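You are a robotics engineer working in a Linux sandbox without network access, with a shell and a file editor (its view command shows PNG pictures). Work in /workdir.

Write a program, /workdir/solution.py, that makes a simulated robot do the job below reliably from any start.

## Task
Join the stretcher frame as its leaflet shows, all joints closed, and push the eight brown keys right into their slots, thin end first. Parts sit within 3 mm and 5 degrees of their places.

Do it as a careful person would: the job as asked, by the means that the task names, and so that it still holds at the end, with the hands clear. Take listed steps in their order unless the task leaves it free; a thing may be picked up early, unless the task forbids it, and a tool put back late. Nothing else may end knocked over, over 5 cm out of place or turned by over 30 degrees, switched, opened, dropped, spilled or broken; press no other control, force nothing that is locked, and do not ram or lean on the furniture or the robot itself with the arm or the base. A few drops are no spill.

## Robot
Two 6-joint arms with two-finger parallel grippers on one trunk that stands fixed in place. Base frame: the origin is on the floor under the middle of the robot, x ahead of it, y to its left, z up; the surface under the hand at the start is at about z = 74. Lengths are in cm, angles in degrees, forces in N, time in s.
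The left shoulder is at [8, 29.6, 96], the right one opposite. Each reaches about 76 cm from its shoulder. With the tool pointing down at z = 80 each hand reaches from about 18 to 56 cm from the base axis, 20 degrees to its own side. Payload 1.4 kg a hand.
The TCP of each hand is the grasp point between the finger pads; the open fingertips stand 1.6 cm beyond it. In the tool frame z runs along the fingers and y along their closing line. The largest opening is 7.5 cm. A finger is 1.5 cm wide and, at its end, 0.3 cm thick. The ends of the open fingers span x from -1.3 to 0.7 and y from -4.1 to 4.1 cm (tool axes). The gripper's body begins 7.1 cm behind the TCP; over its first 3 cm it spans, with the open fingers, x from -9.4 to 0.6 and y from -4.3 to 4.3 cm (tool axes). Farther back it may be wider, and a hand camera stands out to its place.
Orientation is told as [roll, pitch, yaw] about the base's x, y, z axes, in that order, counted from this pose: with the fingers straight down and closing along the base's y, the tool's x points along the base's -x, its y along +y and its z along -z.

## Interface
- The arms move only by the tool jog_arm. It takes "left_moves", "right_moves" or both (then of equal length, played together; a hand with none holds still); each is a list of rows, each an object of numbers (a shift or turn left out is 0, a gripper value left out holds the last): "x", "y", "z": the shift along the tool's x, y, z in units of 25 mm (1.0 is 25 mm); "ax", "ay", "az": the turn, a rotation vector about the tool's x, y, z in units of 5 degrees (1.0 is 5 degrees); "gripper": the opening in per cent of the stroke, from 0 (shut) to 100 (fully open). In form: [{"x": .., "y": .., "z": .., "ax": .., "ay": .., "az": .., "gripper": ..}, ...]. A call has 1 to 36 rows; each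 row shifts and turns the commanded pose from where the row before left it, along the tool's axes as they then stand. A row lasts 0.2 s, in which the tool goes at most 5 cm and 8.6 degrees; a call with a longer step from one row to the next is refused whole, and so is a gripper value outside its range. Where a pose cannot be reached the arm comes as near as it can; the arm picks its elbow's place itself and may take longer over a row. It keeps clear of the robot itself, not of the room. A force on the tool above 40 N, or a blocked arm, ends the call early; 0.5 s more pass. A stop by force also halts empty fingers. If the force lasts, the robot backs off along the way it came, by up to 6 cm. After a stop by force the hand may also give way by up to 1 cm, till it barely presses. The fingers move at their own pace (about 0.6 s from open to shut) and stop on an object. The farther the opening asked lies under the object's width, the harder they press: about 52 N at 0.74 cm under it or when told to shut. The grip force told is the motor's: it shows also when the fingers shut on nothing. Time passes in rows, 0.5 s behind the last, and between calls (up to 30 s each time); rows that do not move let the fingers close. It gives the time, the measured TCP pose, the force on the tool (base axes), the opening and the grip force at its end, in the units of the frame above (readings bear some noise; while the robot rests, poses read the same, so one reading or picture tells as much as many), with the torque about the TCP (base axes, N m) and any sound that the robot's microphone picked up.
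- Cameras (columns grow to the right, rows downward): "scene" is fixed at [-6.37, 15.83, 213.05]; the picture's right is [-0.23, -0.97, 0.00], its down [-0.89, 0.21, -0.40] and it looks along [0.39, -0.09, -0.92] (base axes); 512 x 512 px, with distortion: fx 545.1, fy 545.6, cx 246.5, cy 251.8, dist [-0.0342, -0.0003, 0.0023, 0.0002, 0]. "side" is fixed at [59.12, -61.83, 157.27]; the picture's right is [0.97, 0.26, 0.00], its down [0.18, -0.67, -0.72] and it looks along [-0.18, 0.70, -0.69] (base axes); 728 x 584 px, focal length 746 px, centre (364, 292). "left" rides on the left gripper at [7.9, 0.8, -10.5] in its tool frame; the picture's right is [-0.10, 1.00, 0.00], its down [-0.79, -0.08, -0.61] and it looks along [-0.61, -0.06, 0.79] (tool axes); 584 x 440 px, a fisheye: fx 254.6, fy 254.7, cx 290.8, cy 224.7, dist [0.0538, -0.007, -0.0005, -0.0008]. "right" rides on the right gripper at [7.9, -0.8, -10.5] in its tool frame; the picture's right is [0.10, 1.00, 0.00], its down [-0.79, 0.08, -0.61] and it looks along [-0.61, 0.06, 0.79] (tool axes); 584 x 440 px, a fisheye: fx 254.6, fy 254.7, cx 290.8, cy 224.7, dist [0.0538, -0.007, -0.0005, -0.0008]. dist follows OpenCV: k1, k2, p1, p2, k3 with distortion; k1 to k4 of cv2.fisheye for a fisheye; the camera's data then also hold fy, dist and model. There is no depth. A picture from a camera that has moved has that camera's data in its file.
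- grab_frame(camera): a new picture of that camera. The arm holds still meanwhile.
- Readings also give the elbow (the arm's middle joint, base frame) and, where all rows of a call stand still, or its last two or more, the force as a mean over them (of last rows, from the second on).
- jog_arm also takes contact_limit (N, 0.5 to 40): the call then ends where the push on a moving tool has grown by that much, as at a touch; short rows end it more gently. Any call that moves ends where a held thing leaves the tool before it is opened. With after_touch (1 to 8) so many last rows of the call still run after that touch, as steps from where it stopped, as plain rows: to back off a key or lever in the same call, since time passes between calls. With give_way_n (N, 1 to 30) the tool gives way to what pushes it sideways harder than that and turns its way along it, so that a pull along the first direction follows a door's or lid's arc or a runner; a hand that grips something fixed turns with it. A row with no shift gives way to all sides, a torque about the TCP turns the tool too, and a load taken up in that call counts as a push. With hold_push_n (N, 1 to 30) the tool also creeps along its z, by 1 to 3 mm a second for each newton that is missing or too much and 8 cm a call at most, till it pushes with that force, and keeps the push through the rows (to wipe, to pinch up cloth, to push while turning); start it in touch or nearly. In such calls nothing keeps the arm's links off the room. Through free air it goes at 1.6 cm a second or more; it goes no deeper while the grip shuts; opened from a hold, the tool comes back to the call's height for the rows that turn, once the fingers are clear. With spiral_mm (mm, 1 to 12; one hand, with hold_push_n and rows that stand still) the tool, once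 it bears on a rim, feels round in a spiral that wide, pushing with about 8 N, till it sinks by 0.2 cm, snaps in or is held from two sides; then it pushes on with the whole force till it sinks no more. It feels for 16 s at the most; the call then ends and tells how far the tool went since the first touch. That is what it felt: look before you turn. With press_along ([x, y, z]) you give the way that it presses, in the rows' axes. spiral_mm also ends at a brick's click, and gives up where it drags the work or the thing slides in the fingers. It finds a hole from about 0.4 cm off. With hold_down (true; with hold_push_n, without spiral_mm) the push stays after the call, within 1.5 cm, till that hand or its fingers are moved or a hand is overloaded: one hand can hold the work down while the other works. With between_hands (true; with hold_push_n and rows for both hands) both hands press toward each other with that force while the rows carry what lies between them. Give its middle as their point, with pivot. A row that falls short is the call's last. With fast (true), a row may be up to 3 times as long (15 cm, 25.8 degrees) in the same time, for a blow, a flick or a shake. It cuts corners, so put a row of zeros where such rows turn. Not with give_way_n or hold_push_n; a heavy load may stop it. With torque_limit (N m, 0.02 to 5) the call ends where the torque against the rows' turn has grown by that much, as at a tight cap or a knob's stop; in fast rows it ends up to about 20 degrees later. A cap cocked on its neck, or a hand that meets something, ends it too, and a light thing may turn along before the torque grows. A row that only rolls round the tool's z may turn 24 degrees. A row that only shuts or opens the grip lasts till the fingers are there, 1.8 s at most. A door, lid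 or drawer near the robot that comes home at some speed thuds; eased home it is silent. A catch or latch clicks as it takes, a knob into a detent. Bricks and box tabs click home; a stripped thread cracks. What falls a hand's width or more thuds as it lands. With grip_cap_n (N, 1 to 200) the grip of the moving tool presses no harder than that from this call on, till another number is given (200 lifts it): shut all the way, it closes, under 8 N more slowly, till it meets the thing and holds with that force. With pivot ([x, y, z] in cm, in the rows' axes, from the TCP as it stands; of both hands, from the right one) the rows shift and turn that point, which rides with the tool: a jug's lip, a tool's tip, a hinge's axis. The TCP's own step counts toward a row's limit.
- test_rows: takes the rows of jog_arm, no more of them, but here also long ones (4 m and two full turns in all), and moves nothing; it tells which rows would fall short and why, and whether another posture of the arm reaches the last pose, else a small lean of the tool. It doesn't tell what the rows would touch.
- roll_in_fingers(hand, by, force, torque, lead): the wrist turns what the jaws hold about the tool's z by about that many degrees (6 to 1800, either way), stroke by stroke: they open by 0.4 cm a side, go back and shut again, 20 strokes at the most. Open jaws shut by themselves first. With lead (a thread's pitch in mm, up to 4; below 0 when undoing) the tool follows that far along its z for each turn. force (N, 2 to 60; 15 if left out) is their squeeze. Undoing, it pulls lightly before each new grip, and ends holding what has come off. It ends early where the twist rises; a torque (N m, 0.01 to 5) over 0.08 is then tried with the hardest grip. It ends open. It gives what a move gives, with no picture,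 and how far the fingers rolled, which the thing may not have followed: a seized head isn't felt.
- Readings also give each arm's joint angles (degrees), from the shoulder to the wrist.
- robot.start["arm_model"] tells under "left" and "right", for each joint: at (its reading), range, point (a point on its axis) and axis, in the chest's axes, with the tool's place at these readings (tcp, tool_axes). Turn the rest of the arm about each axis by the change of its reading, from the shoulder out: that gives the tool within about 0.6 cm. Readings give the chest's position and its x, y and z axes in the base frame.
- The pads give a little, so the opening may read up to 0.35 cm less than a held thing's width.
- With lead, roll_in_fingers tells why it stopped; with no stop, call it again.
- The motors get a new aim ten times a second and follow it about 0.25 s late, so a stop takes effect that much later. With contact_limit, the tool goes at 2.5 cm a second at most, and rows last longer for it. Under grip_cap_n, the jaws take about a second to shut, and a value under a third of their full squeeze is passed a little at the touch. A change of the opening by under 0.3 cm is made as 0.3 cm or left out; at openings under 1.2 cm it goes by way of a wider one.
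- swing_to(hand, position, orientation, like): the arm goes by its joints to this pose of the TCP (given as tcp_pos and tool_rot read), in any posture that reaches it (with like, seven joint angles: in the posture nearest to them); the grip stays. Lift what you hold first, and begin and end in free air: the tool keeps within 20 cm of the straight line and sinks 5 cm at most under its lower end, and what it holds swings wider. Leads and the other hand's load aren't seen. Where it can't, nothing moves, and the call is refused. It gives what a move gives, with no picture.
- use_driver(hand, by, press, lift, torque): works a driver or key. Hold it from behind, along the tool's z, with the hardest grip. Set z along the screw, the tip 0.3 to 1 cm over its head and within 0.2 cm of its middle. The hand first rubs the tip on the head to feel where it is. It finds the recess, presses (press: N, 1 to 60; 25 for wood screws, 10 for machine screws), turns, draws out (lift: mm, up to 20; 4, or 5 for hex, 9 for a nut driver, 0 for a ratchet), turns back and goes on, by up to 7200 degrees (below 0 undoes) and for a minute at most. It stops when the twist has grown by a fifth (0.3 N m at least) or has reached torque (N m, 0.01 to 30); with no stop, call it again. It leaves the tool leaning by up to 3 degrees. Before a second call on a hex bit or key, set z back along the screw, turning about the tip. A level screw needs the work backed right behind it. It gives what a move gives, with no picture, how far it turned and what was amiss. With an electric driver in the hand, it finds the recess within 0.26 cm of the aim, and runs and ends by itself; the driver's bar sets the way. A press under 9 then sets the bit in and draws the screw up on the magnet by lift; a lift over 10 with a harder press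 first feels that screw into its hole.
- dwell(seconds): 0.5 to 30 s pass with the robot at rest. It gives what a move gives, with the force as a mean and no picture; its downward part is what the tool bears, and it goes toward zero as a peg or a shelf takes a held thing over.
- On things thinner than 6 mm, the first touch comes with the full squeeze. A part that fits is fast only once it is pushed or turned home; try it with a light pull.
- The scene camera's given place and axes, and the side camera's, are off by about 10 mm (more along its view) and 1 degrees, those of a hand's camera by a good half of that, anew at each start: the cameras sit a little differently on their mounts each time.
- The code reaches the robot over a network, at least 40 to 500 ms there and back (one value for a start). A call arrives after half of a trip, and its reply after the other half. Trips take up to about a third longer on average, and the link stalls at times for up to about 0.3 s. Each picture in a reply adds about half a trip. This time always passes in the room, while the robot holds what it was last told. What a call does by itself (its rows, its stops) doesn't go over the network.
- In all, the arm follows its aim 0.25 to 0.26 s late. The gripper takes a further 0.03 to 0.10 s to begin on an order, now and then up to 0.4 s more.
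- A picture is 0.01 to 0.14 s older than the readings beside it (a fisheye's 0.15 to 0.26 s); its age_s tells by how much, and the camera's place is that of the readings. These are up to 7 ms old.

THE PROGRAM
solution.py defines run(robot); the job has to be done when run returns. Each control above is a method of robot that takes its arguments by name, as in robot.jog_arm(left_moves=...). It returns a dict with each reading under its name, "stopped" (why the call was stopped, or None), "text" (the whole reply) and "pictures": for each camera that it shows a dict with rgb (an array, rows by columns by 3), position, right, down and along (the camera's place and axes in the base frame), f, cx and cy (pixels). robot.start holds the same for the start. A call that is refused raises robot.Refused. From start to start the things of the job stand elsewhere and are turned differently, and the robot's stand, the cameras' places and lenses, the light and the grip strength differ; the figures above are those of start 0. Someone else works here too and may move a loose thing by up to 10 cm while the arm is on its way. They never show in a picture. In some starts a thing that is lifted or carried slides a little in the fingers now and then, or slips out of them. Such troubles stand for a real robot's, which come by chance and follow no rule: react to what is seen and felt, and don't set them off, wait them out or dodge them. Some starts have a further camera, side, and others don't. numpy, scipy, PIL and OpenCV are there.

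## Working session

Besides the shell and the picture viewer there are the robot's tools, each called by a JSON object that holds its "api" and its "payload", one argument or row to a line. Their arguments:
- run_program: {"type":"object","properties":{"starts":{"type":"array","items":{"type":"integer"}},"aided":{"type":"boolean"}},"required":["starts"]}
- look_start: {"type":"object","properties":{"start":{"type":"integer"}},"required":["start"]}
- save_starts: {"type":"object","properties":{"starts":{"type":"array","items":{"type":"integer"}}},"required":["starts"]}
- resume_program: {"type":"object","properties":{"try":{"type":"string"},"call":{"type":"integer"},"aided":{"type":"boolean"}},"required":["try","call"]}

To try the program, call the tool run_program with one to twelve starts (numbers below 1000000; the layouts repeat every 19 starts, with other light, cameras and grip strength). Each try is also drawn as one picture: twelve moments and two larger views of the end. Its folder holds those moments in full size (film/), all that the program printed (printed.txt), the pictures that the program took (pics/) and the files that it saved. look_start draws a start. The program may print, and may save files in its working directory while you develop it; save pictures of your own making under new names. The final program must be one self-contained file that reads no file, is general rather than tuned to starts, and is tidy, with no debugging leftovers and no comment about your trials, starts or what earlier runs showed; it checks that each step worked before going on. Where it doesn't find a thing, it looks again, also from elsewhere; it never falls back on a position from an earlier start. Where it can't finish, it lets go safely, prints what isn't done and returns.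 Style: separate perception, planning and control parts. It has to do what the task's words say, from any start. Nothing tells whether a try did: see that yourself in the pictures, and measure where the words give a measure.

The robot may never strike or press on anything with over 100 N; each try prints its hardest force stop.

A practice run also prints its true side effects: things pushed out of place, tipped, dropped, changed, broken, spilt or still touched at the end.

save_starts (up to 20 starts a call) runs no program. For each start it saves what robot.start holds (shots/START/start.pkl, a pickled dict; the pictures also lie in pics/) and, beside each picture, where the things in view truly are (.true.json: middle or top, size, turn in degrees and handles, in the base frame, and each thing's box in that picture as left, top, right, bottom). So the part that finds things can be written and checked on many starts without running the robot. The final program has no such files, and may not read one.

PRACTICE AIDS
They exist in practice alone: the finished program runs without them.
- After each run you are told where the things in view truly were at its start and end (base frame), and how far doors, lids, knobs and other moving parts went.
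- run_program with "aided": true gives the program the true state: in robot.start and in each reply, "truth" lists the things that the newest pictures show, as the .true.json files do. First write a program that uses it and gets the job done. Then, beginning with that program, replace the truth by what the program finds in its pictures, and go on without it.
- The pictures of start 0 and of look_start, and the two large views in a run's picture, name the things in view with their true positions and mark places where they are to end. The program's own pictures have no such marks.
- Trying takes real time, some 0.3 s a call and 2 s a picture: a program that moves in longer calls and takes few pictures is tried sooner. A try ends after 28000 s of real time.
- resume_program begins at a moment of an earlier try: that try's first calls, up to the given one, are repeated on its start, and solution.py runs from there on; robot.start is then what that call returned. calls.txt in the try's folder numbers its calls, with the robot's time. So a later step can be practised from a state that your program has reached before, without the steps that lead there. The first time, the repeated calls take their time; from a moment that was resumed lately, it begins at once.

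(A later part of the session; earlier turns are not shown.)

```bash
cd /workdir && cat src/50_holds.py src/55_space.py src/60_plan.py
```

```text
# ======================================================================================
# Planning: the frame's layout and the ways to take hold of its parts
# ======================================================================================

FRAME_DEPTH = BAR_WIDTH + 2 * SHORT_HALF        # from the stamped bar's middle to the other long bar's
STAGING_GAP = TENON_LENGTH + 0.6                # how far from home a part is laid down before it is slid in
LEAST_WAIT = FRAME_DEPTH + 2 * STAGING_GAP      # where the other long bar leaves just enough room for that
KEY_HOME, KEY_ENTRY, KEY_READY = 2.4, 1.6, -1.2     # depths of a key's tip in its slot
KEY_SPAN = BAR_WIDTH + 2 * KEY_HALF - KEY_HOME
KEY_SLANT = 7.0                                 # the second key of a corner passes the first at this angle

# Homes in the stamped bar's frame; the slots of the short bars face inward.
SHORT_HOMES = [flat(side * CORNER_AT, FRAME_DEPTH / 2, 0, side * 90) for side in (1, -1)]
BRACE_HOMES = [flat(0, FRAME_DEPTH / 2, 0, yaw) for yaw in (90, -90)]
CLOSING_HOME = flat(0, FRAME_DEPTH, 0, 180)

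Hold = namedtuple("Hold", "tool opening cost skew")
Zone = namedtuple("Zone", "pose half")


class Holds:
    """A family of tool poses in a part's frame, as arrays."""

    def __init__(self, holds):
        self.holds = holds
        self.tools, self.openings, self.costs, self.skews = (np.array(column) for column in zip(*holds))

    def __getitem__(self, index):
        return self.holds[index]


def tool_at(tip, flip, pitch, skew):
    """The tool with its fingertips about a point: pitched about its closing line, then skewed about the part's x."""
    matrix = rot((skew, 0, 0)) @ rot((0, pitch, 0)) @ rot((0, 0, flip)) @ TOOL_DOWN
    return pose(tip - matrix @ (0.1, 0, 1.6), matrix)


def tip_drop(pitch, skew, opening):
    """How far the fingertips' lowest corner lies under their middle."""
    return 0.6 * abs(np.sin(np.radians(pitch))) + (opening / 2 + 0.3) * abs(np.sin(np.radians(skew)))


def bar_hold(width, at, flip, pitch, skew):
    """A skewed hold bears on the far top edge and low on the near face; the bar then rolls flat against the pads."""
    sine, cosine = np.sin(np.radians(abs(skew))), np.cos(np.radians(skew))
    opening = width * cosine + 2.7 * sine + (1.2 if skew else 1.6)
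    height = 0.5 + tip_drop(pitch, skew, opening) - BAR_HEIGHT / 2
    aside = (0.35 - height) * np.tan(np.radians(skew))
    cost = 0.08 * abs(at) + (pitch / 30) ** 2 + (skew / 12) ** 2
    return Hold(tool_at(np.array([at, aside, height]), flip, pitch, skew), opening, cost, skew)


def key_hold(flip, pitch, skew):
    """Keys are held by the head, with the fingertips hardly under their lower face."""
    tip = np.array([-2.0, 0, tip_drop(pitch, 0, 0) - 0.18])
    return Hold(tool_at(tip, flip, pitch, skew), 3.2, (pitch / 9) ** 2 + (skew / 12) ** 2, skew)


@functools.cache
def holds_for(shape):
    """The upright holds on a part, and all holds: those once for each skew, in the same order."""
    if shape is KEY:
        holds = [key_hold(flip, pitch, skew) for skew in (0, 8, -8, 16, -16, 23, -23)
                 for flip in (0, 180) for pitch in (0, 7, -7, 14, -14)]
    else:
        places = (0, 3, -3, 4.5, -4.5) if shape is LONG else (0, 1.5, -1.5, 5, -5)
        holds = [bar_hold(2 * shape.corners[0, :, 1].max(), at, flip, pitch, skew)
                 for skew in (0, 8, -8, 15, -15, 21, -21) for at in places for flip in (0, 180)
                 for pitch in (0, 12, -12, 24, -24, 35, -35, 45, -45)]
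    return Holds([hold for hold in holds if not hold.skew]), Holds(holds)


@functools.cache
def hooks_for(shape):
    """Shut fingers laid over a bar's far top edge, or a tenon's, to draw it nearer."""
    edges = [(at, shape.corners[0, :, 1].max(), BAR_HEIGHT / 2, flip) for flip in (0, 180)
             for at in ((0, 6, -6, 12, -12, 18, -18) if shape is LONG else (0, 5.5, -5.5))]
    if shape is not LONG:
        edges += [(at, TENON_WIDTH / 2, TENON_HEIGHT / 2, flip) for at, flip in ((8.3, 0), (-8.3, 180))]
    hooks = []
    for (at, half, top, flip), side, lean, pitch in itertools.product(edges, (1, -1), range(30, 63, 4),
                                                                      (0, 15, -15, 30, -30)):
        tool = tool_at(np.array([at, side * half, top]), flip, pitch, side * lean)
        tool = tool @ pose((0, 0.45 * np.sign(tool[2, 1]), 1.0))
        hooks.append(Hold(tool, 0.0, (lean / 30) ** 2 + (pitch / 30) ** 2, side * lean))
    return Holds(hooks)


@functools.cache
def squeezes_for(corner):
    """Jaws across a key that is home and its bar, in the key's frame; corner is the side of a key to keep clear of."""
    holds = []
    for flip, pitch, skew in itertools.product((90, -90), (0, 12, -12, 22, -22), (0, 7, -7, 13, -13)):
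        turn = flat(0, 0, 0, 90)
        tool = turn @ tool_at(np.zeros(3), flip - 90, pitch, skew)
        aside = -corner * (0.25 if tool[1, 0] * corner > 0 else 0.5)
        inner = -KEY_SPAN / 2 * tool[2, 1] * np.sign(tool[0, 1])
        tool = shifted(tool, (KEY_SPAN / 2 - KEY_HALF, aside, tip_drop(pitch, 0, 0) - 0.55 - inner))
        holds.append(Hold(tool, 7.5, (pitch / 15) ** 2 + (skew / 7) ** 2, skew))
    return Holds(holds)


class Slot:
    """A key slot. corner is the side, in the key's frame, on which the corner's first key stands (0: it is the first)."""

    def __init__(self, bar, at):
        self.bar, self.at = bar, at
        self.corner = np.sign(at) if bar.shape is SHORT else 0

    def key_at(self, depth, slanted=False):
        """The pose of a key whose tip is this deep in the slot."""
        tip = flat(self.at, BAR_WIDTH / 2 - depth, 0, -90 + slanted * self.corner * KEY_SLANT)
        return self.bar.pose @ tip @ pose((-KEY_HALF, 0, 0))

    def tip_of(self, key):
        """Where a key's tip is: its depth, and how far it is to the side and above."""
        return apply(inverse(self.key_at(0)) @ key.pose, (KEY_HALF, 0, 0)) - (KEY_HALF, 0, 0)

    def holds(self, key):
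        depth, aside, above = self.tip_of(key)
        return 0.3 < depth < KEY_HOME + 0.7 and abs(aside) < 0.7 and abs(above) < 0.6


def slots_of(longs, shorts):
    """The eight slots in the leaflet's order."""
    return ([Slot(bar, side * LONG_SLOT_AT) for bar in longs for side in (1, -1)]
            + [Slot(bar, side * SHORT_SLOT_AT) for bar in shorts for side in (1, -1)])


@functools.cache
def footprint(shape):
    """Points that cover a part's underside."""
    points = []
    for block in shape.corners[shape.material != HOLE]:
        (x0, y0, z), (x1, y1, _) = block.min(0), block.max(0)
        points.append(lattice(np.linspace(x0, x1, int((x1 - x0) / 1.3) + 2), (y0, 0, y1), [z]))
    return np.vstack(points)


def zones_at(shape, where, margin=0.3):
    """The areas that must be free to lay a bar down at this pose: its own, and that of the fingers."""
    return [Zone(where, shape.half[:2] + margin), Zone(where, np.array([5.5, 3.6]) + margin)]


def within(points, zones):
    """For each row of points, whether any of them lies in a zone."""
    hit = np.zeros(points.shape[:-2], bool)
    for zone in zones:
        hit |= (np.abs(apply(inverse(zone.pose), points)[..., :2]) < zone.half).all(-1).any(-1)
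    return hit


# ======================================================================================
# Planning: room for the hand, and paths through it
# ======================================================================================

LEAST_MARGIN = 2.0      # to the joints' limits, in a plan
BLOCKED = 8.0           # the cost of moving a part out of the way first
LOW_LIFT = 1.3          # how high a part is carried over the bare bench


def hand_outline():
    """Points on the shut hand, and the side to which each one goes as the fingers open."""
    rows = []
    depths, *columns = np.array(FINGER_SECTIONS).T
    for z, side in itertools.product((1.6, 0.9, 0.1, -1.1, -2.5, -3.8, -5.2), (1, -1)):
        x0, x1, inner, outer = (np.interp(z, depths, column) for column in columns)
        rows += [(x, side * outer, z, side) for x in np.linspace(x0, x1, int((x1 - x0) / 1.3) + 2)]
    body = lattice((-9.8, -6.2, -2.6, 1), (-4.7, -1.6, 1.6, 4.7), [-6.8], [0])
    wrist = lattice((-11, -4.5, 2), (-6, 0, 6), (-13, -21), [0])
    camera = lattice((6, 10.5), (-3, 0, 3), (-8.3, -14), [0])
    rows = np.vstack([rows, body, wrist, camera])
    return rows[:, :3], rows[:, 3:] * (0, 0.5, 0)


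HAND_POINTS, HAND_SPREAD = hand_outline()


def hand_at(tools, openings):
    """Points on the hand at each pose."""
    local = HAND_POINTS + np.asarray(openings)[..., None, None] * HAND_SPREAD
    return local @ np.swapaxes(tools[..., :3, :3], -1, -2) + tools[..., None, :3, 3]


def in_reach(hand, tools):
    """The poses, drawn toward the arm's base as far as its elbow needs."""
    inward = unit((hand.kinematics.base - tools[..., :3, 3]) * (1, 1, 0))
    for _ in range(12):
        tools = shifted(tools, 0.4 * inward * (hand.joints_for(tools)[..., 2:3] < 39))
    return tools


class Space:
    """Height maps of what is in the way: hard for what stays, soft for what may be there, loose for the parts."""

    def __init__(self, terrain, loose=(), fixed=()):
        self.bench, self.things = terrain.bench, list(loose)
        self.soft = cv2.dilate(terrain.top, disc(2))
        self.hard = np.minimum(self.soft, SURE_HEIGHT)
        self.loose = np.full_like(self.hard, TABLE_Z)
        self.labels = np.zeros(self.hard.shape, np.int32)
        for thing in fixed:
            self.draw(self.hard, thing, 0)
        for index, thing in enumerate(loose):
            self.draw(self.loose, thing, 1 << index)

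    def draw(self, heights, thing, label):
        margin = 0 if thing.shape is RACK else 0.25
        for block in apply(thing.pose, thing.shape.corners[thing.shape.material != HOLE]):
            hull = cv2.convexHull(np.stack(cells_of(block)[::-1], 1))
            mask = cv2.fillConvexPoly(np.zeros(heights.shape, np.uint8), hull, 1)
            mask = cv2.polylines(mask, [hull], True, 1, 2 if margin else 1) > 0
            heights[mask] = np.maximum(heights[mask], block[:, 2].max() + margin)
            self.labels[mask] |= label

    def rate(self, hand, tools, openings, least=LEAST_MARGIN):
        """The cost of having the tool at each pose, and the loose things that it would touch, as bits."""
        margins = np.minimum(hand.margins(tools), hand.margins(shifted(tools, 3 * UP)) + 1)
        cost, touched = np.full(margins.shape, np.inf), np.zeros(margins.shape, np.int32)
        ok = margins >= least
        points = hand_at(tools[ok], np.broadcast_to(openings, margins.shape)[ok])
        cells, z = cells_of(points), points[..., 2]
        touched[ok] = np.bitwise_or.reduce(np.where(z < self.loose[cells], self.labels[cells], 0), -1)
        doubtful = (z < self.soft[cells]).mean(-1)
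        cost[ok] = np.where((z < self.hard[cells]).any(-1), np.inf,
                            2 * (doubtful > 0) + 20 * doubtful + (np.maximum(10 - margins[ok], 0) / 6) ** 2)
        return cost + BLOCKED * (touched != 0), touched

    def rate_holds(self, hand, poses, holds):
        """Like rate, for each of the holds on a part at each of the poses."""
        cost, touched = self.rate(hand, poses[..., None, :, :] @ holds.tools, holds.openings)
        return cost + holds.costs, touched

    def free_holds(self, hand, poses, holds):
        """The cost of the holds that touch nothing at these poses."""
        cost, touched = self.rate_holds(hand, poses, holds)
        return np.where(touched, np.inf, cost)

    def named(self, bits):
        return [thing for index, thing in enumerate(self.things) if bits >> index & 1]

    def room(self):
        """The distance from each cell to the nearest thing."""
        free = np.maximum(self.hard, self.loose) <= TABLE_Z
        return cv2.distanceTransform(free.astype(np.uint8), cv2.DIST_L2, 5) * CELL

    def rise(self, points, clearance, heights=None):
        """How far each row of points must rise to clear what lies under it."""
        cells = cells_of(points)
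        under = np.maximum(self.hard, self.loose)[cells] if heights is None else heights[cells]
        return (under + clearance - points[..., 2]).max(-1)

    def travel(self, hand, target, opening):
        """Poses for the empty hand on its way to the target, by its joints and over everything."""
        start, end = hand.joints, hand.kinematics.solve(hand.reading_for(target))
        count = int(max(np.abs(end - start).max() / 8, norm(target[:3, 3] - hand.tool[:3, 3]) / 3)) + 2
        tools = np.array([hand.tool_at(joints) for joints in np.linspace(start, end, count)])
        points = hand_at(tools, max(opening, hand.opening))
        way = np.r_[0, np.cumsum(np.linalg.norm(np.diff(tools[:, :3, 3], axis=0), axis=1))]
        doubt = np.minimum(self.rise(points, 1.0, self.soft), np.minimum(way, way[-1] - way))
        lifts = maximum_filter1d(np.maximum(self.rise(points, 1.5), 0), 3)
        return list(in_reach(hand, shifted(tools, np.maximum(lifts, doubt)[:, None] * UP))) + [target]

    def carry(self, hand, thing, goal):
        """Poses for the hand that take the thing in it to right above a goal, or None if there is no way."""
        to_tool, start = inverse(thing.grip), thing.pose
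        base = hand.kinematics.base
        first, last = hand.joints, hand.joints_for(goal @ to_tool)
        expected = (last - first)[0] * hand.kinematics.axes[0, 2] - (last - first)[5]
        turn = expected + wrap(yaw_of(goal) - yaw_of(start) - expected)
        tilt = rot_vector(level(start, 0)[:3, :3].T @ start[:3, :3])
        ends = np.array([start[:2, 3], goal[:2, 3]])
        vias = [ends.mean(0)] + list(base[:2] + lattice((30, 36, 42), (-18, -12, -6, 0, 6)) * (1, np.sign(base[1])))
        options = []
        for via in vias:
            legs = np.linalg.norm(ends - via, axis=1)
            spin = abs(turn) / 6
            for share in (0, 1) if via is not vias[0] else (0,):
                marks = np.cumsum([0, legs[0] + spin * (1 - share) / 2, spin * share, legs[1] + spin * (1 - share) / 2])
                marks += np.arange(4) * 1e-3
                steps = np.linspace(0, marks[-1], int(marks[-1] / 1.5) + 2)
                x, y = (np.interp(steps, marks, (a, b, b, c)) for a, b, c in zip(ends[0], via, ends[1]))
                yaw = yaw_of(start) + turn * np.interp(steps, marks, (0, (1 - share) / 2, (1 + share) / 2, 1))
                tilts = Rotation.from_rotvec(np.outer(1 - steps / marks[-1], tilt), degrees=True).as_matrix()
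                poses = flat(x, y, TABLE_Z, yaw)
                poses[:, :3, :3] = poses[:, :3, :3] @ tilts
                load = apply(poses, footprint(thing.shape))
                lifts = np.maximum(self.rise(load, LOW_LIFT), self.rise(hand_at(poses @ to_tool, hand.opening), 0.9))
                lifts = maximum_filter1d(lifts, 5)
                lifts[0], lifts[-1] = (max(lift, p[2, 3] + 0.8 - TABLE_Z) for lift, p in zip(lifts[[0, -1]], (start, goal)))
                tools = shifted(poses, lifts[:, None] * UP) @ to_tool
                doubt = (self.rise(load + lifts[:, None, None] * UP, 0, self.soft) > 0).sum()
                if hand.margins(tools).min() >= 0 and np.abs(np.diff(hand.joints_for(tools), axis=0)).max() < 40:
                    options.append((marks[-1] + 2 * lifts.max() + 30 * doubt, list(tools)))
        return min(options, key=lambda option: option[0])[1] if options else None


# ======================================================================================
# Planning: where to build, how to get each part there, and where to look from
# ======================================================================================

REGRASP = 3.0       # the cost of laying a part down and taking it again

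Grasp = namedtuple("Grasp", "name hold cost blockers")
Pull = namedtuple("Pull", "name hold length result cost blockers")


def rest_height(shape):
    return TABLE_Z + shape.corners[0, :, 2].max()


class Route:
    """The cheapest way to get a part to one of some goals, by way of free spots; without goals, to any free spot.

    A goal is a list of poses that the part passes in one hold; it is carried to the first of them.
    """

    def __init__(self, planner, thing, goals=(), clear=()):
        self.hands, self.thing, self.goals = planner.world.hands, thing, goals
        self.space = space = planner.space(thing)
        upright, self.holds = holds_for(thing.shape)
        self.spots, price = planner.spots(thing.shape, space, clear)
        places = np.array([space.free_holds(hand, self.spots, upright) for hand in self.hands.values()])
        self.goal_space = planner.space(*planner.joined, thing) if thing.shape is KEY else space
        final = np.full((len(HANDS), len(upright.costs)), np.inf)
        for goal in goals:
            final = np.minimum(final, [self.goal_space.free_holds(hand, np.array(goal), upright).max(0)
                                       for hand in self.hands.values()])
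        self.to_go = price if not goals else np.full(len(price), np.inf)
        for _ in range(3):
            by_spot = (places + self.to_go[:, None]).min(1, initial=np.inf)
            if goals:
                onward = np.minimum(final, by_spot)
                self.to_go = (places + onward[:, None]).min((0, 2)) + REGRASP + price
        repeats = len(self.holds.costs) // len(upright.costs)
        may_finish = (self.holds.skews == 0) | (thing.shape is not KEY)
        self.onward = np.minimum(np.where(may_finish, np.tile(final, repeats), np.inf), np.tile(by_spot, repeats))
        self.to_go = self.to_go + 0.02 * np.linalg.norm(self.spots[:, :2, 3] - thing.pose[:2, 3], axis=1)

    def grasp(self, most_skew):
        """The best hold to begin with, or None if the part can't be taken where it lies."""
        options = []
        for (name, hand), onward in zip(self.hands.items(), self.onward):
            cost, touched = self.space.rate_holds(hand, self.thing.pose, self.holds)
            cost = np.where(np.abs(self.holds.skews) > most_skew, np.inf, cost + onward)
            best = cost.argmin()
            options.append(Grasp(name, self.holds[best], cost[best], self.space.named(touched[best])))
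        best = min(options, key=lambda option: option.cost)
        return best if np.isfinite(best.cost) else None

    def destination(self, name, hold):
        """With the part in hand: where to take it, the path, and whether that is a goal."""
        hand, to_tool = self.hands[name], inverse(self.thing.grip)
        options = []
        for goal in self.goals if self.thing.shape is not KEY or not hold.skew else ():
            cost, touched = self.goal_space.rate(hand, np.array(goal) @ to_tool, hold.opening, 0.0)
            options.append((np.inf if touched.any() else cost.max(), goal[0], True))
        cost, touched = self.space.rate(hand, shifted(self.spots @ to_tool, 0.4 * UP), hold.opening, 1.0)
        cost = np.where(touched, np.inf, cost) + self.to_go
        options += [(cost[k], self.spots[k], False) for k in np.argsort(cost)[:12]]
        for cost, where, is_goal in sorted(options, key=lambda option: option[0]):
            path = self.space.carry(hand, self.thing, where) if np.isfinite(cost) else None
            if path:
                return where, path, is_goal
        raise Setback("no way to carry the part on")


class Planner:
    """Chooses the frame's site, holds, pulls and viewpoints from what is believed."""

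    def __init__(self, eyes):
        self.eyes, self.world = eyes, eyes.world
        self.site = None        # the stamped bar's pose in the finished frame
        self.wait = LEAST_WAIT  # how far from it the other long bar waits
        self.joined = []        # the parts that are in the frame, which stay
        self.viewed = []

    def space(self, *without):
        things = [thing for thing in self.world.things if thing not in without]
        fixed = [thing for thing in things if thing in self.joined or thing.shape is RACK]
        return Space(self.eyes.terrain, [thing for thing in things if thing not in fixed], fixed)

    def choose_site(self):
        """Finds the place on the bare bench at which the hands do all the joining and keying most easily."""
        space = Space(self.eyes.terrain, fixed=[self.world.rack])
        sites = flat(*lattice(np.arange(42, 64, 0.75), np.arange(-34, 35, 2), [BAR_Z], 90 + np.arange(-12, 13, 4)).T)
        around = lattice(np.linspace(-22.5, 22.5, 31), np.linspace(-4, LEAST_WAIT + 1.5, 18), [0])
        cells = cells_of(apply(sites, around))
        sites = sites[(space.bench[cells] & (space.hard[cells] <= TABLE_Z)).all(1)]
        if not len(sites):
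            raise Setback("no room on the bench for the frame")
        longs = [Body(LONG, home) for home in (pose(), CLOSING_HOME)]
        shorts = [Body(SHORT, home) for home in SHORT_HOMES]
        tasks = [(bar.pose, holds_for(bar.shape)[0]) for bar in longs + shorts]
        for slot in slots_of(longs, shorts):
            tasks += [(slot.key_at(KEY_ENTRY + 0.6), holds_for(KEY)[0]), (slot.key_at(KEY_HOME), squeezes_for(slot.corner))]
        cost = np.zeros(len(sites))
        for where, holds in tasks:
            each = [space.rate_holds(hand, sites @ where, holds)[0].min(1) for hand in self.world.hands.values()]
            cost += np.minimum(np.min(each, 0), 50)
        cost += 0.05 * np.abs(np.degrees(np.arctan2(sites[:, 1, 0], sites[:, 0, 0])) - 90)
        self.site, self.wait = sites[cost.argmin()], LEAST_WAIT
        while self.wait < LEAST_WAIT + 2:
            cells = cells_of(apply(self.site @ flat(0, self.wait + 1.0, 0), footprint(LONG)))
            if not (space.bench[cells] & (space.hard[cells] <= TABLE_Z)).all():
                break
            self.wait += 0.25
        return cost.min()

    def lanes(self):
        """The strips in which the three short pieces are laid down and slid home."""
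        return [Zone(self.site @ flat(at, FRAME_DEPTH / 2 + STAGING_GAP, 0, 90), np.array([9.3, 3.9]))
                for at in (CORNER_AT, 0, -CORNER_AT)]

    def waiting_place(self):
        return self.site @ flat(0, self.wait, 0, 180)

    def spots(self, shape, space, clear):
        """Free level poses for a part outside the zones to keep clear, and a price for each."""
        rows = lattice(CORNER_AT / 6 * np.arange(-22, 23), self.wait / 8 * np.arange(-4, 11),
                       [rest_height(shape) - BAR_Z], np.arange(0, 360, 30))
        spots = level(self.site, BAR_Z) @ flat(*rows.T)
        points = apply(spots, footprint(shape))
        cells = cells_of(points)
        room = space.room()[cells].min(1)
        wider = [Zone(zone.pose, zone.half + 0.25) for zone in clear]
        free = space.bench[cells].all(1) & (room > (1.8 if shape is KEY else 0.2)) & ~within(points, wider)
        price = 0.4 * np.maximum(3 - room, 0)
        if shape is not KEY:
            later = self.lanes() + zones_at(LONG, self.site, 0.55) + zones_at(LONG, self.waiting_place(), 0.55)
            price += 2.0 * sum(within(points, [zone]) for zone in later)
        return spots[free], price[free]

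    def lying_in(self, zones, *without):
        """The loose parts that reach into these zones."""
        return [thing for thing in self.space(*without).things if within(apply(thing.pose, footprint(thing.shape)), zones)]

    def hold_for(self, poses, holds, *without):
        """The best hold that serves at all of these poses of a part."""
        space, options = self.space(*without), []
        for name, hand in self.world.hands.items():
            cost, touched = space.rate_holds(hand, np.array(poses), holds)
            best = cost.max(0).argmin()
            bits = np.bitwise_or.reduce(touched[:, best])
            options.append(Grasp(name, holds[best], cost[:, best].max(), space.named(bits)))
        best = min(options, key=lambda option: option.cost)
        if not np.isfinite(best.cost):
            raise Setback("no hand reaches the part")
        return best

    def pull_for(self, bar, most_skew):
        """The best way to draw a bar that lies too far off toward an arm."""
        space, hooks, holds = self.space(bar), hooks_for(bar.shape), holds_for(bar.shape)[1]
        allowed = np.abs(holds.skews) <= most_skew
        places, sides = np.round(hooks.tools[:, :3, :] @ (0.1, 0, 0.6, 1), 1)[:, 0], np.sign(hooks.skews)
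        options = []
        for name, hand in self.world.hands.items():
            side = np.sign((bar.pose[:3, 3] - hand.kinematics.base) @ bar.pose[:3, 1])
            cost, touched = space.rate_holds(hand, bar.pose @ pose((0, 0.3 * side, 0)), hooks)
            for at, length in itertools.product(np.unique(places), (2.5, 4.5, 7.0)):
                best = np.where((places == at) & (sides == side), cost, np.inf).argmin()
                poses = [bar.pose @ drawn(bar.shape, at, -side * part) for part in np.linspace(0.5, length + 0.7, 5)]
                if not np.isfinite(cost[best]) or places[best] != at or abs(yaw_of(inverse(bar.pose) @ poses[-1])) > 30:
                    continue
                cells = cells_of(apply(np.array(poses), footprint(bar.shape)))
                if not space.bench[cells].all() or (space.hard[cells] > TABLE_Z).any():
                    continue
                result = bar.pose @ drawn(bar.shape, at, -side * length)
                after = min(min(space.rate_holds(other, result, holds)[0][allowed].min(),
                                14 - 0.3 * min(other.margins(result @ holds.tools[allowed]).max(), 0))
                            for other in self.world.hands.values())
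                bits = touched[best] | np.bitwise_or.reduce(space.labels[cells], None)
                options.append(Pull(name, hooks[best], length, result,
                                    cost[best] + after + BLOCKED * (bits != 0), space.named(bits)))
        if not options:
            raise Setback("a part lies out of reach")
        return min(options, key=lambda option: option.cost)

    def viewpoint(self, points, normal, names=HANDS, height=86.0):
        """The hand and pose from which to see these points of a face best, other than those used lately."""
        space, options = self.space(), []
        for name in names:
            hand = self.world.hands[name]
            tools = shifted(view_poses(), (*hand.kinematics.base[:2], height))
            cameras = tools @ hand.mount
            rays = points - cameras[:, None, :3, 3]
            pixels = hand.lens.pixels(rays @ cameras[:, :3, :3])
            fingers = Body(gripper_shape(7.5, 0.6), inverse(hand.mount), rides=True)
            clear = cv2.erode((hand.lens.usable & ~silhouette(hand.lens, [fingers]).astype(bool)).astype(np.uint8), disc(12))
            facing = np.maximum(-unit(rays) @ normal, 0)
            worth = (sample(clear, pixels) * facing ** 1.5 * 25 / np.maximum(np.linalg.norm(rays, axis=-1), 20)).mean(1)
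            cost = space.rate(hand, tools, 7.5, 6.0)[0] + 50 * (space.rise(hand_at(tools, 7.5), 2.5) > 0)
            for used in self.viewed[-5:]:
                cost += 8 * np.exp(-np.linalg.norm(cameras[:, :3, 3] - used, axis=1) / 6)
            score = worth - 0.03 * cost
            options.append((score.max(), name, tools[score.argmax()]))
        _, name, tool = max(options, key=lambda option: option[0])
        self.viewed.append((tool @ self.world.hands[name].mount)[:3, 3])
        return name, tool


def drawn(shape, at, length):
    """How a bar moves, in its own frame, when it is drawn sideways at this place: off its middle, it swings."""
    if at == 0:
        return pose((0, length, 0))
    arm = np.sign(at) * np.hypot(at, 0.95 * shape.half[0])
    return flat(at - arm, 0, 0, np.degrees(length / arm)) @ pose((arm - at, 0, 0))


@functools.cache
def view_poses():
    """Poses to look from, about an arm's base and at height 0."""
    rows = lattice(np.arange(24, 65, 6), np.arange(-70, 71, 10), (-90, -45, 0, 45, 90), (0, 20, 40))
    return np.array([flat(0, 0, 0, swing) @ pose((radius, 0, 0), rot((0, -lean, 0)) @ rot((0, 0, yaw)) @ TOOL_DOWN)
                     for radius, swing, yaw, lean in rows])
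```

```bash
cd /workdir && cat src/70_arm.py dev/lib.py dev/devtools.py dev/exlib.py dev/ex11.py dev/ex14.py dev/ex15.py dev/t20.py
```

```text
# ======================================================================================
# Control
# ======================================================================================

FULL_OPENING = 7.5


class Arm:
    """Moves one tool to true poses; it keeps track of the pose that the motors are told to hold."""

    def __init__(self, robot, world, name):
        self.robot, self.world, self.name = robot, world, name
        self.model = world.hands[name]
        self.command = self.model.reading
        self.force = np.zeros(3)
        self.stopped = None

    @property
    def tool(self):
        return self.model.tool

    @property
    def opening(self):
        return self.model.opening

    def send(self, rows, **options):
        """Plays rows; gives False if the arm stopped early or fell short."""
        for first in range(0, len(rows), 36):
            reply = self.robot.jog_arm(**{self.name + "_moves": rows[first:first + 36]}, **options)
            self.world.read(reply)
            self.force = np.array(reply[self.name + "_ft_force"])
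            self.stopped = reply["stopped"] or next((key for key in reply if "out of reach" in key), None)
            if self.stopped:
                self.command = self.model.reading
                return False
        return True

    def play(self, commands, speed, turn, still=0, **options):
        """Takes the command smoothly through a list of poses, at most speed cm and turn degrees a row."""
        knots = [self.command] + commands
        steps = [difference(b, a) for a, b in zip(knots, knots[1:])]
        marks = np.cumsum([0] + [max(norm(s[:3]) / speed, norm(s[3:]) / turn, 1e-6) for s in steps])
        count = int(np.ceil(marks[-1] + min(marks[-1], 3.0)))
        pace = np.minimum(np.minimum(np.arange(1, count + 1), np.arange(count, 0, -1)), 4.0)
        rows, last = [], self.command
        for mark in np.cumsum(pace) / pace.sum() * marks[-1]:
            k = min(np.searchsorted(marks, mark), len(steps)) - 1
            now = nudged(knots[k], steps[k] * (mark - marks[k]) / (marks[k + 1] - marks[k]))
            local = inverse(last) @ now
            values = np.r_[local[:3, 3] / 2.5, rot_vector(local[:3, :3]) / 5.0]
            rows.append(dict(zip(("x", "y", "z", "ax", "ay", "az"), map(float, values))))
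            last = now
        self.command = commands[-1]
        return self.send(rows + [{"x": 0.0}] * still, **options)

    def move(self, *tools, speed=3.0, turn=7.0, **options):
        """Goes through true tool poses on straight lines."""
        return self.play([self.model.reading_for(tool)[0] for tool in tools], speed, turn, **options)

    def nudge(self, step, speed=1.0, **options):
        """Shifts and turns the command by a step in the base frame."""
        return self.play([nudged(self.command, np.r_[step, np.zeros(6 - len(step))])], speed, 3.0, **options)

    def settle(self, tool, shift=0.06, turn=0.3, tries=4):
        """Works off what the joints' friction leaves between the tool and this pose."""
        for _ in range(tries):
            left = difference(tool, self.tool)
            if norm(left[:3]) < shift and norm(left[3:]) < turn:
                return True
            if not self.nudge(0.9 * left):
                return False
        return False

    def grip(self, opening, force=200.0):
        """Sets the opening; with opening 0 it squeezes with that force."""
        row = {"gripper": float(100 * np.clip(opening / FULL_OPENING, 0, 1))}
        self.send([row] + [{"x": 0.0}] * (5 if force < 200 else 1), grip_cap_n=float(force))
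        return self.opening


import glob,os,pickle,json,sys,time
def source(upto='99'):
    return ''.join(open(f).read() for f in sorted(glob.glob('/workdir/src/*.py')) if os.path.basename(f)[:2]<=upto)
exec(compile(source(os.environ.get('UPTO','99')),'solution','exec'))
def draw(view,bodies,outline=None,sc=2,crop=None):
    im=cv2.resize(view.rgb.astype(np.uint8)[...,::-1],None,fx=sc,fy=sc,interpolation=cv2.INTER_CUBIC)
    o=outline or Outline(view,bodies)
    px=view.pixels(o.points(view,bodies))
    g=getattr(o,'good',np.ones(len(px),bool))
    for p,k in zip(px,g):
        cv2.circle(im,tuple(np.rint(((p+.5)*sc-.5)*16).astype(int).tolist()),16,(255,0,0) if k else (0,0,255),-1,cv2.LINE_AA,4)
    if crop: im=im[crop[1]*sc:crop[3]*sc,crop[0]*sc:crop[2]*sc]
    return im
def grid(ims,cols):
    H=max(i.shape[0] for i in ims);W=max(i.shape[1] for i in ims)
    ims=[cv2.copyMakeBorder(i,0,H-i.shape[0],0,W-i.shape[1],0) for i in ims]
    while len(ims)%cols: ims.append(np.zeros_like(ims[0]))
    return np.vstack([np.hstack(ims[i:i+cols]) for i in range(0,len(ims),cols)])
def true_pose(t):
    n=t['name'];x,y,z=t['centre'];a=t['yaw']
    if n in('stamped stretcher bar','long stretcher bar'): return 'long',flat(x,y,BAR_Z,a+180)
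    if n=='short stretcher bar': return 'short',flat(x,y,BAR_Z,a-90)
    if n=='cross brace': return 'brace',flat(x,y,BAR_Z,a+90)
    if n=='canvas key': return 'key',flat(x,y,75.87,a+90)
    if n=='key rest': return 'rack',flat(x,y,74,a+90)
    return None,None
def read_pose(r,h): return pose(r[h+'_tcp_pos'],Rotation.from_euler('xyz',r[h+'_tool_rot'],degrees=True).as_matrix()@TOOL_DOWN)
np.set_printoptions(precision=2,suppress=True,linewidth=170)
def load_eyes(n):
    class U(pickle.Unpickler):
        def persistent_load(s,p): return globals()[p]
    return U(open(f'/workdir/recs/eyes{n}.pkl','rb')).load()
def mapim(E,extra=(),sc=1):
    t=E.terrain;im=cv2.cvtColor(np.uint8(255-(t.top-74)*10),8);im[t.bench]=(190,230,190)
    for b,c in [(b,(0,100,200)) for b in E.world.things]+list(extra):
        for blk,m in zip(b.shape.corners,b.shape.material):
            i,j=cells_of(apply(b.pose,blk));cv2.polylines(im,[cv2.convexHull(np.stack([j,i],1))],True,c if m!=HOLE else (0,0,255),1 if m!=HOLE else 2)
    return cv2.resize(np.ascontiguousarray(im[20:340,60:560][::-1,::-1]),None,fx=sc,fy=sc,interpolation=cv2.INTER_AREA)
import pickle,time,json,io,os,sys,traceback
np.set_printoptions(precision=2,suppress=True,linewidth=200)
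LOG=open('log.txt','w',buffering=1)
def say(*a): print(*a,file=LOG)
def true_pose(t):
    n=t['name'];x,y,z=t['centre'];a=t['yaw']
    if n=='stamped stretcher bar': return 'long',flat(x,y,BAR_Z,a+180)
    if n=='long stretcher bar': return 'long',flat(x,y,BAR_Z,a+180)
    if n=='short stretcher bar': return 'short',flat(x,y,BAR_Z,a-90)
    if n=='cross brace': return 'brace',flat(x,y,BAR_Z,a+90)
    if n=='canvas key': return 'key',flat(x,y,75.87,a+90)
    if n=='key rest': return 'rack',flat(x,y,74,a+90)
    return None,None
class Spy:
    def __init__(s,robot): s.robot=robot;s.n=0;s.start=robot.start;s.Refused=robot.Refused;s.last=robot.start;s.truth=None
    def __getattr__(s,name):
        f=getattr(s.robot,name)
        def g(**k):
            s.n+=1;r=f(**k);s.truth=r.get('truth') or s.truth
            if name=='jog_arm':
                s.last=r;h='left' if 'left_moves' in k else 'right'
                extra=[l for l in r['text'].split('\n') if not l.startswith(('left_','right_','chest','clock','left joints','right joints'))]
                say(f"   #{s.n} {h[0]} n={len(k[h+'_moves'])} t={r['clock']} p={r[h+'_tcp_pos']} r={r[h+'_tool_rot']} F={r[h+'_ft_force']} w={r[h+'_grip_width']} g={r[h+'_grip_force']}",{a:b for a,b in k.items() if 'moves' not in a} or '',extra or '')
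            return r
        return g
def dump(view,name):
    im=cv2.resize(view.rgb.astype(np.uint8)[...,::-1],None,fx=2,fy=2,interpolation=cv2.INTER_CUBIC)
    o=getattr(view,'outline',None)
    if o is not None and hasattr(o,'target'):
        for p,k in zip(o.target-o.error[:,None]*o.normals,o.good):
            cv2.circle(im,tuple(np.rint(((p+.5)*2-.5)*16).astype(int).tolist()),14,(255,0,0) if k else (0,0,255),-1,cv2.LINE_AA,4)
    os.makedirs('fit',exist_ok=True);cv2.imwrite(f'fit/{name}.jpg',im)
def pp(p): 
    e=Rotation.from_matrix(p[:3,:3]).as_euler('xyz',degrees=True);return f'[{p[0,3]:.2f} {p[1,3]:.2f} {p[2,3]:.2f} | {e[0]:.1f} {e[1]:.1f} {e[2]:.1f}]'
class _P(pickle.Pickler):
    def persistent_id(s,o):
        if isinstance(o,Spy): return ('robot',)
        if isinstance(o,type) and globals().get(o.__name__) is o and o.__module__==World.__module__: return ('g',o.__name__)
class _U(pickle.Unpickler):
    def persistent_load(s,p): return s.robot if p[0]=='robot' else globals()[p[1]]
def checkpoint(robot,name,state):
    os.makedirs('ck',exist_ok=True)
    with open(f'ck/{robot.n:04d}_{name}.pkl','wb') as f: _P(f).dump((robot.n,state))
def restore(robot,path):
    u=_U(open(path,'rb'));u.robot=robot;robot.n,state=u.load();return state
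def down(p,yaw,lean=(0,0,0)): return pose(p,rot(lean)@rot((0,0,yaw))@TOOL_DOWN)
def looker(robot,W):
    def look(h,fix=True):
        t=time.time();pic=robot.grab_frame(camera=h)['pictures'][h];v,bad=W.observe(h,pic)
        for b in bad:
            if fix and not b.holder and b.kind!='key' and b.share<.2 and b.shown>40 and len(bad)<3:
                c=[p for k,p in map(true_pose,robot.truth) if k==b.kind and all(norm(p[:2,3]-o.pose[:2,3])>1.5 for o in W.things if o is not b and o.kind==k)]
                if c: W.put(b,min(c,key=lambda p:norm(p[:2,3]-b.pose[:2,3])),(.1,.1,.003,.02,.02,.7));say('REFOUND',b.kind,pp(b.pose));v,bad=W.observe(h,pic);break
        dump(v,f'{robot.n:03d}_{h}')
        say(f'look {robot.n} {h}',[(t.kind[0],t.matched,t.shown) for t in W.things if t.shown and (t.kind!='key' or t.holder)],'bad',[b.kind for b in bad],f'{time.time()-t:.1f}s')
    return look
def leaned(arm,p,rel,lean):
    b=arm.model.kinematics.base;az=np.degrees(np.arctan2(p[1]-b[1],p[0]-b[0]))
    return pose(p,rot((0,0,az))@rot((0,-lean,0))@rot((0,0,rel))@TOOL_DOWN)
def run(robot):
    robot=Spy(robot);W,A,long,short,F=restore(robot,'/workdir/runs/010_start14/ck/0142_pressed.pkl');L,R=A['left'],A['right'];look=looker(robot,W)
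    key=[t for t in W.things if t.kind=='key'][0]
    def tk(): return min((t['centre'] for t in robot.truth if t['name']=='canvas key'),key=lambda c:norm(c-key.pose[:3,3]))
    def tl(): return [(t['centre'],t['yaw']) for t in robot.truth if t['name']=='long stretcher bar']
    G=pose((-2.1,0,1.6-0.2),rot((0,0,180))@TOOL_DOWN)
    def pick(G):
        R.grip(3.2);R.move(shifted(key.pose@G,(0,0,3)));look('right');T=shifted(key.pose@G,(0,0,.9));R.move(T,speed=1);R.settle(T,.1,.6);look('right');R.nudge(difference(key.pose@G,R.tool)[:3],speed=.3);R.settle(key.pose@G,.08,.6);say('err',difference(R.tool,key.pose@G),pp(key.pose),tk())
        R.grip(0,12);W.attach([key],R.model);W.loosen([key],(.05,.1,.03,1,1,3),R.tool)
        R.move(shifted(R.tool,(0,0,3)),speed=1);look('right');say('held',pp(key.grip),pp(key.pose),tk())
    pick(G)
    P=flat(41,-4,74.33,180)
    R.move(shifted(P@inverse(key.grip),(0,0,4)));R.move(P@inverse(key.grip),speed=1);R.settle(P@inverse(key.grip),.1,1);R.grip(3.2);W.detach([key]);W.loosen([key],(.1,.1,.1,2,2,3));W.rest([key],74.25)
    G=pose((-2.1,0,1.6-0.17),rot((0,0,180))@TOOL_DOWN)
    pick(G)
    def kgoal(depth,z=0): return long.pose@flat(LONG_SLOT_AT*np.sign(-long.pose[1,0]),1.6+KEY_HALF-depth,z,-90)
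    def krel(): return pp(inverse(kgoal(0))@key.pose),pp(key.pose),tk(),tl()
    R.move(kgoal(-1.2,2)@inverse(key.grip));R.move(kgoal(-1.2)@inverse(key.grip),speed=1);look('right');say('krel',krel())
    R.grip(0,3);look('right');say('krel',krel())
    checkpoint(robot,'kaim',(W,A,long,short,F,key))
    def lk():
        W.loosen([long],(.2,.1,0,0,0,1));W.loosen([short],(.2,.1,0,0,0,1));W.loosen([key],(.05,.02,.05,.5,2,.5),R.tool);look('right');say('krel',krel(),pp(key.grip))
    def wiggle(d,length,amp=.17,per=.16):
        c=R.command;n=int(round(abs(length)/per))
        cmds=[shifted(c,d*length*(i+1)/n+UP*amp*(-1)**i) for i in range(n-1)]+[shifted(c,d*length)]
        R.play(cmds,.15,3)
    for off in (0,.15,-.15,.3,-.3):
        say('OFFSET',off)
        d=kgoal(0)[:3,0]
        for i in range(2):
            e=difference(kgoal(-.35,off),key.pose);tip=apply(kgoal(-.35,off),(KEY_HALF,0,0))-apply(key.pose,(KEY_HALF,0,0))
            R.nudge(np.r_[tip,0,0,0.7*e[5]]*.9,speed=.3)
        look('right');say('aim',krel())
        wiggle(d,1.3);lk();wiggle(d,1.1);lk()
        wiggle(-d,1.5);lk();wiggle(-d,1.5);lk()
def run(robot):
    robot=Spy(robot);robot.truth=robot.start['truth'];W=World(robot.start);A={h:Arm(robot,W,h) for h in HANDS};L,R=A['left'],A['right'];look=looker(robot,W)
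    SH=dict(long=long_shape(),short=short_shape(3.2,1),brace=short_shape(2.6,0),key=key_shape(),rack=rack_shape())
    for h in HANDS: say(W.calibrate_mount(h,robot.start['pictures'][h]))
    L.move(down((18,52,97),0));R.move(down((18,-52,97),0))
    robot.grab_frame(camera='scene')
    for t in robot.truth:
        k,p=true_pose(t)
        if k: W.add(Thing(k,SH[k],p),(.1,.1,.003,.02,.02,.5))
    far=max((t for t in W.things if t.kind in('long','short')),key=lambda t:t.pose[0,3])
    name={'long':'stamped stretcher bar','short':'short stretcher bar','brace':'cross brace'}[far.kind]
    def tr(): return [(t['centre'],t['yaw'],t['size']) for t in robot.truth if t['name']==name][:1]
    h='left' if far.pose[1,3]>0 else 'right';a=A[h];b=a.model.kinematics.base;K=a.model.kinematics
    p=far.pose[:3,3];out=unit((p-b)*(1,1,0))
    for r,z,rel,ln in((28,16,0,0),(20,12,60,15),(14,10,-60,30),(8,8,0,40)): a.move(leaned(a,p-out*r+UP*z,rel,ln));look(h)
    a.grip(5);a.move(leaned(a,p-out*5+UP*4.5,-90,45));look(h);a.grip(0)
    def hook(s,half,top,lean,rel):
        side=np.sign((far.pose[:3,3]-b)@far.pose[:3,1]);E=apply(far.pose,(s,side*half,top))
        T=leaned(a,E,rel,lean);low=-np.sign(T[2,1])
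        return shifted(T,-T[:3,:3]@(0.1,low*.45,1.6-1.0)),-side*far.pose[:3,1]
    for rnd in range(3):
        sg=np.sign((b-far.pose[:3,3])@far.pose[:3,0]);best=None
        for s,half,top in ([(sg*s,1.6,1.7) for s in (0,6,12)] if far.kind=='long' else [(0,1.6,1.7),(sg*5.5,1.6,1.7),(sg*8.3,1.1,.5)]):
            for lean in range(30,70,2):
                T,pull=hook(s,half,top,lean,-90)
                j=a.model.reading_for(shifted(T,-pull*.3))[1]
                if j is not None and j[2]>=40:
                    c=lean+abs(s)*.3
                    if best is None or c<best[0]: best=(c,s,half,top,lean)
                    break
        say('BEST',best)
        if best is None: break
        T,pull=hook(*best[1:],-90)
        a.move(shifted(T,UP*3.5+pull*3));look(h);T,pull=hook(*best[1:],-90);a.move(shifted(T,UP*1.2),speed=1);a.settle(shifted(T,UP*1.2),.15,1,2);look(h);say(pp(far.pose),tr(),a.model.joints)
        a.nudge(-UP*1.2,speed=.5);a.nudge(-UP*1.3+pull*.5,speed=.4)
        robot.grab_frame(camera=h);say(tr())
        for i in range(3):
            a.nudge(pull*1.5,speed=.6);robot.grab_frame(camera=h);say(tr())
        a.nudge(UP*4);robot.grab_frame(camera=h);say(tr())
        W.put(far,[true_pose(t)[1] for t in robot.truth if t['name']==name and t['centre'][0]>55][0],(.1,.1,.003,.02,.02,.7))
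def skewed(part,b,s,a,o,width,rel):
    side=np.sign((part.pose[:3,3]-b)@part.pose[:3,1])
    ar=np.radians(a);t=np.array([np.sin(ar),-np.cos(ar)]);c=np.array([np.cos(ar),np.sin(ar)])
    E=np.array([width/2,1.7]);tip=E@t+o;P=np.array([-width/2,(-width/2*t[0]-tip)/-t[1]])
    q=(E@c+P@c)/2*c+(tip-1.6)*t
    G=pose((s,side*q[0],q[1]),rot((side*a,0,0))@rot((0,0,rel))@TOOL_DOWN)
    return G,(E-P)@c
def run(robot):
    robot=Spy(robot);robot.truth=robot.start['truth'];W=World(robot.start);A={h:Arm(robot,W,h) for h in HANDS};L,R=A['left'],A['right'];look=looker(robot,W)
    SH=dict(long=long_shape(),short=short_shape(3.2,1),brace=short_shape(2.6,0),key=key_shape(),rack=rack_shape())
    for h in HANDS: say(W.calibrate_mount(h,robot.start['pictures'][h]))
    L.move(down((18,52,97),0));R.move(down((18,-52,97),0))
    robot.grab_frame(camera='scene')
    for t in robot.truth:
        k,p=true_pose(t)
        if k: W.add(Thing(k,SH[k],p),(.1,.1,.003,.02,.02,.5))
    far=max((t for t in W.things if t.kind in('long',)),key=lambda t:t.pose[0,3])
    name={'long':'stamped stretcher bar','short':'short stretcher bar','brace':'cross brace'}[far.kind]
    def tr(): return [(t['centre'],t['yaw'],t['size']) for t in robot.truth if t['name']==name][:1]
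    h='left';a=A[h];b=a.model.kinematics.base
    p=far.pose[:3,3];out=unit((p-b)*(1,1,0))
    for r,z,rel,ln in((25,16,0,0),(20,12,60,15),(14,10,-60,30),(8,8,0,40)): a.move(leaned(a,p-out*r+UP*z,rel,ln));look(h)
    for ang,o,s in ((18,1.5,3),(25,1.2,-4),(25,.8,3.5),(18,.8,-3.5)):
        c=[skewed(far,b,s,ang,o,3.2,rel) for rel in (0,180)]
        G,w=max(c,key=lambda g:a.model.kinematics.margin(a.model.reading_for(far.pose@g[0])[1]))
        j=a.model.reading_for(far.pose@G)[1];say('ANG',ang,o,w,j)
        if j is None or j[2]<38: continue
        a.grip(w+.8);a.move(far.pose@G@pose((0,0,-5.5)));look(h);T=far.pose@G@pose((0,0,-3.5));a.move(T,speed=1);look(h)
        a.move(far.pose@G,speed=.7);a.settle(far.pose@G,.1,1,2);say('err',difference(a.tool,far.pose@G))
        a.grip(0);W.attach([far],a.model);W.loosen([far],(.1,.2,.1,8,1,1),far.pose);look(h,False);say(pp(far.pose),tr())
        a.nudge(UP*5-out*2);W.loosen([far],(.1,.1,.1,6,2,1),far.pose);look(h,False);say(pp(far.pose),tr())
        a.nudge(-out*8,speed=2);a.nudge(out*8,speed=2);robot.dwell(seconds=8);W.loosen([far],(.1,.1,.1,4,2,1),far.pose);look(h,False);say(pp(far.pose),tr())
        a.nudge(-UP*(far.pose[2,3]-75.9));a.grip(w+.7);W.detach([far]);W.loosen([far],(.2,.3,.3,5,2,1),far.pose);W.rest([far])
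        a.move(a.tool@pose((0,0,-4)));look(h);say(pp(far.pose),tr())
import os;os.environ['UPTO']='60'
from lib import *
ims=[]
for n in map(int,sys.argv[1:]):
    E=load_eyes(n);P=Planner(E);t=time.time();c=P.choose_site()
    print(n,'site',P.site[:2,3],round(yaw_of(P.site)),'wait',P.wait,'cost',round(c,1),f'{time.time()-t:.1f}s','edge',MAP_X[E.terrain.bench[:,360].argmax()],flush=True)
    ex=[(Body(LONG,P.site),(255,0,0)),(Body(LONG,P.waiting_place()),(255,150,150)),(Body(LONG,P.site@CLOSING_HOME),(255,0,0))]+[(Body(SHORT,P.site@h),(255,0,0)) for h in SHORT_HOMES]
    ims.append(mapim(E,ex,.7))
cv2.imwrite('/workdir/pics/m.png',grid(ims,5))
```

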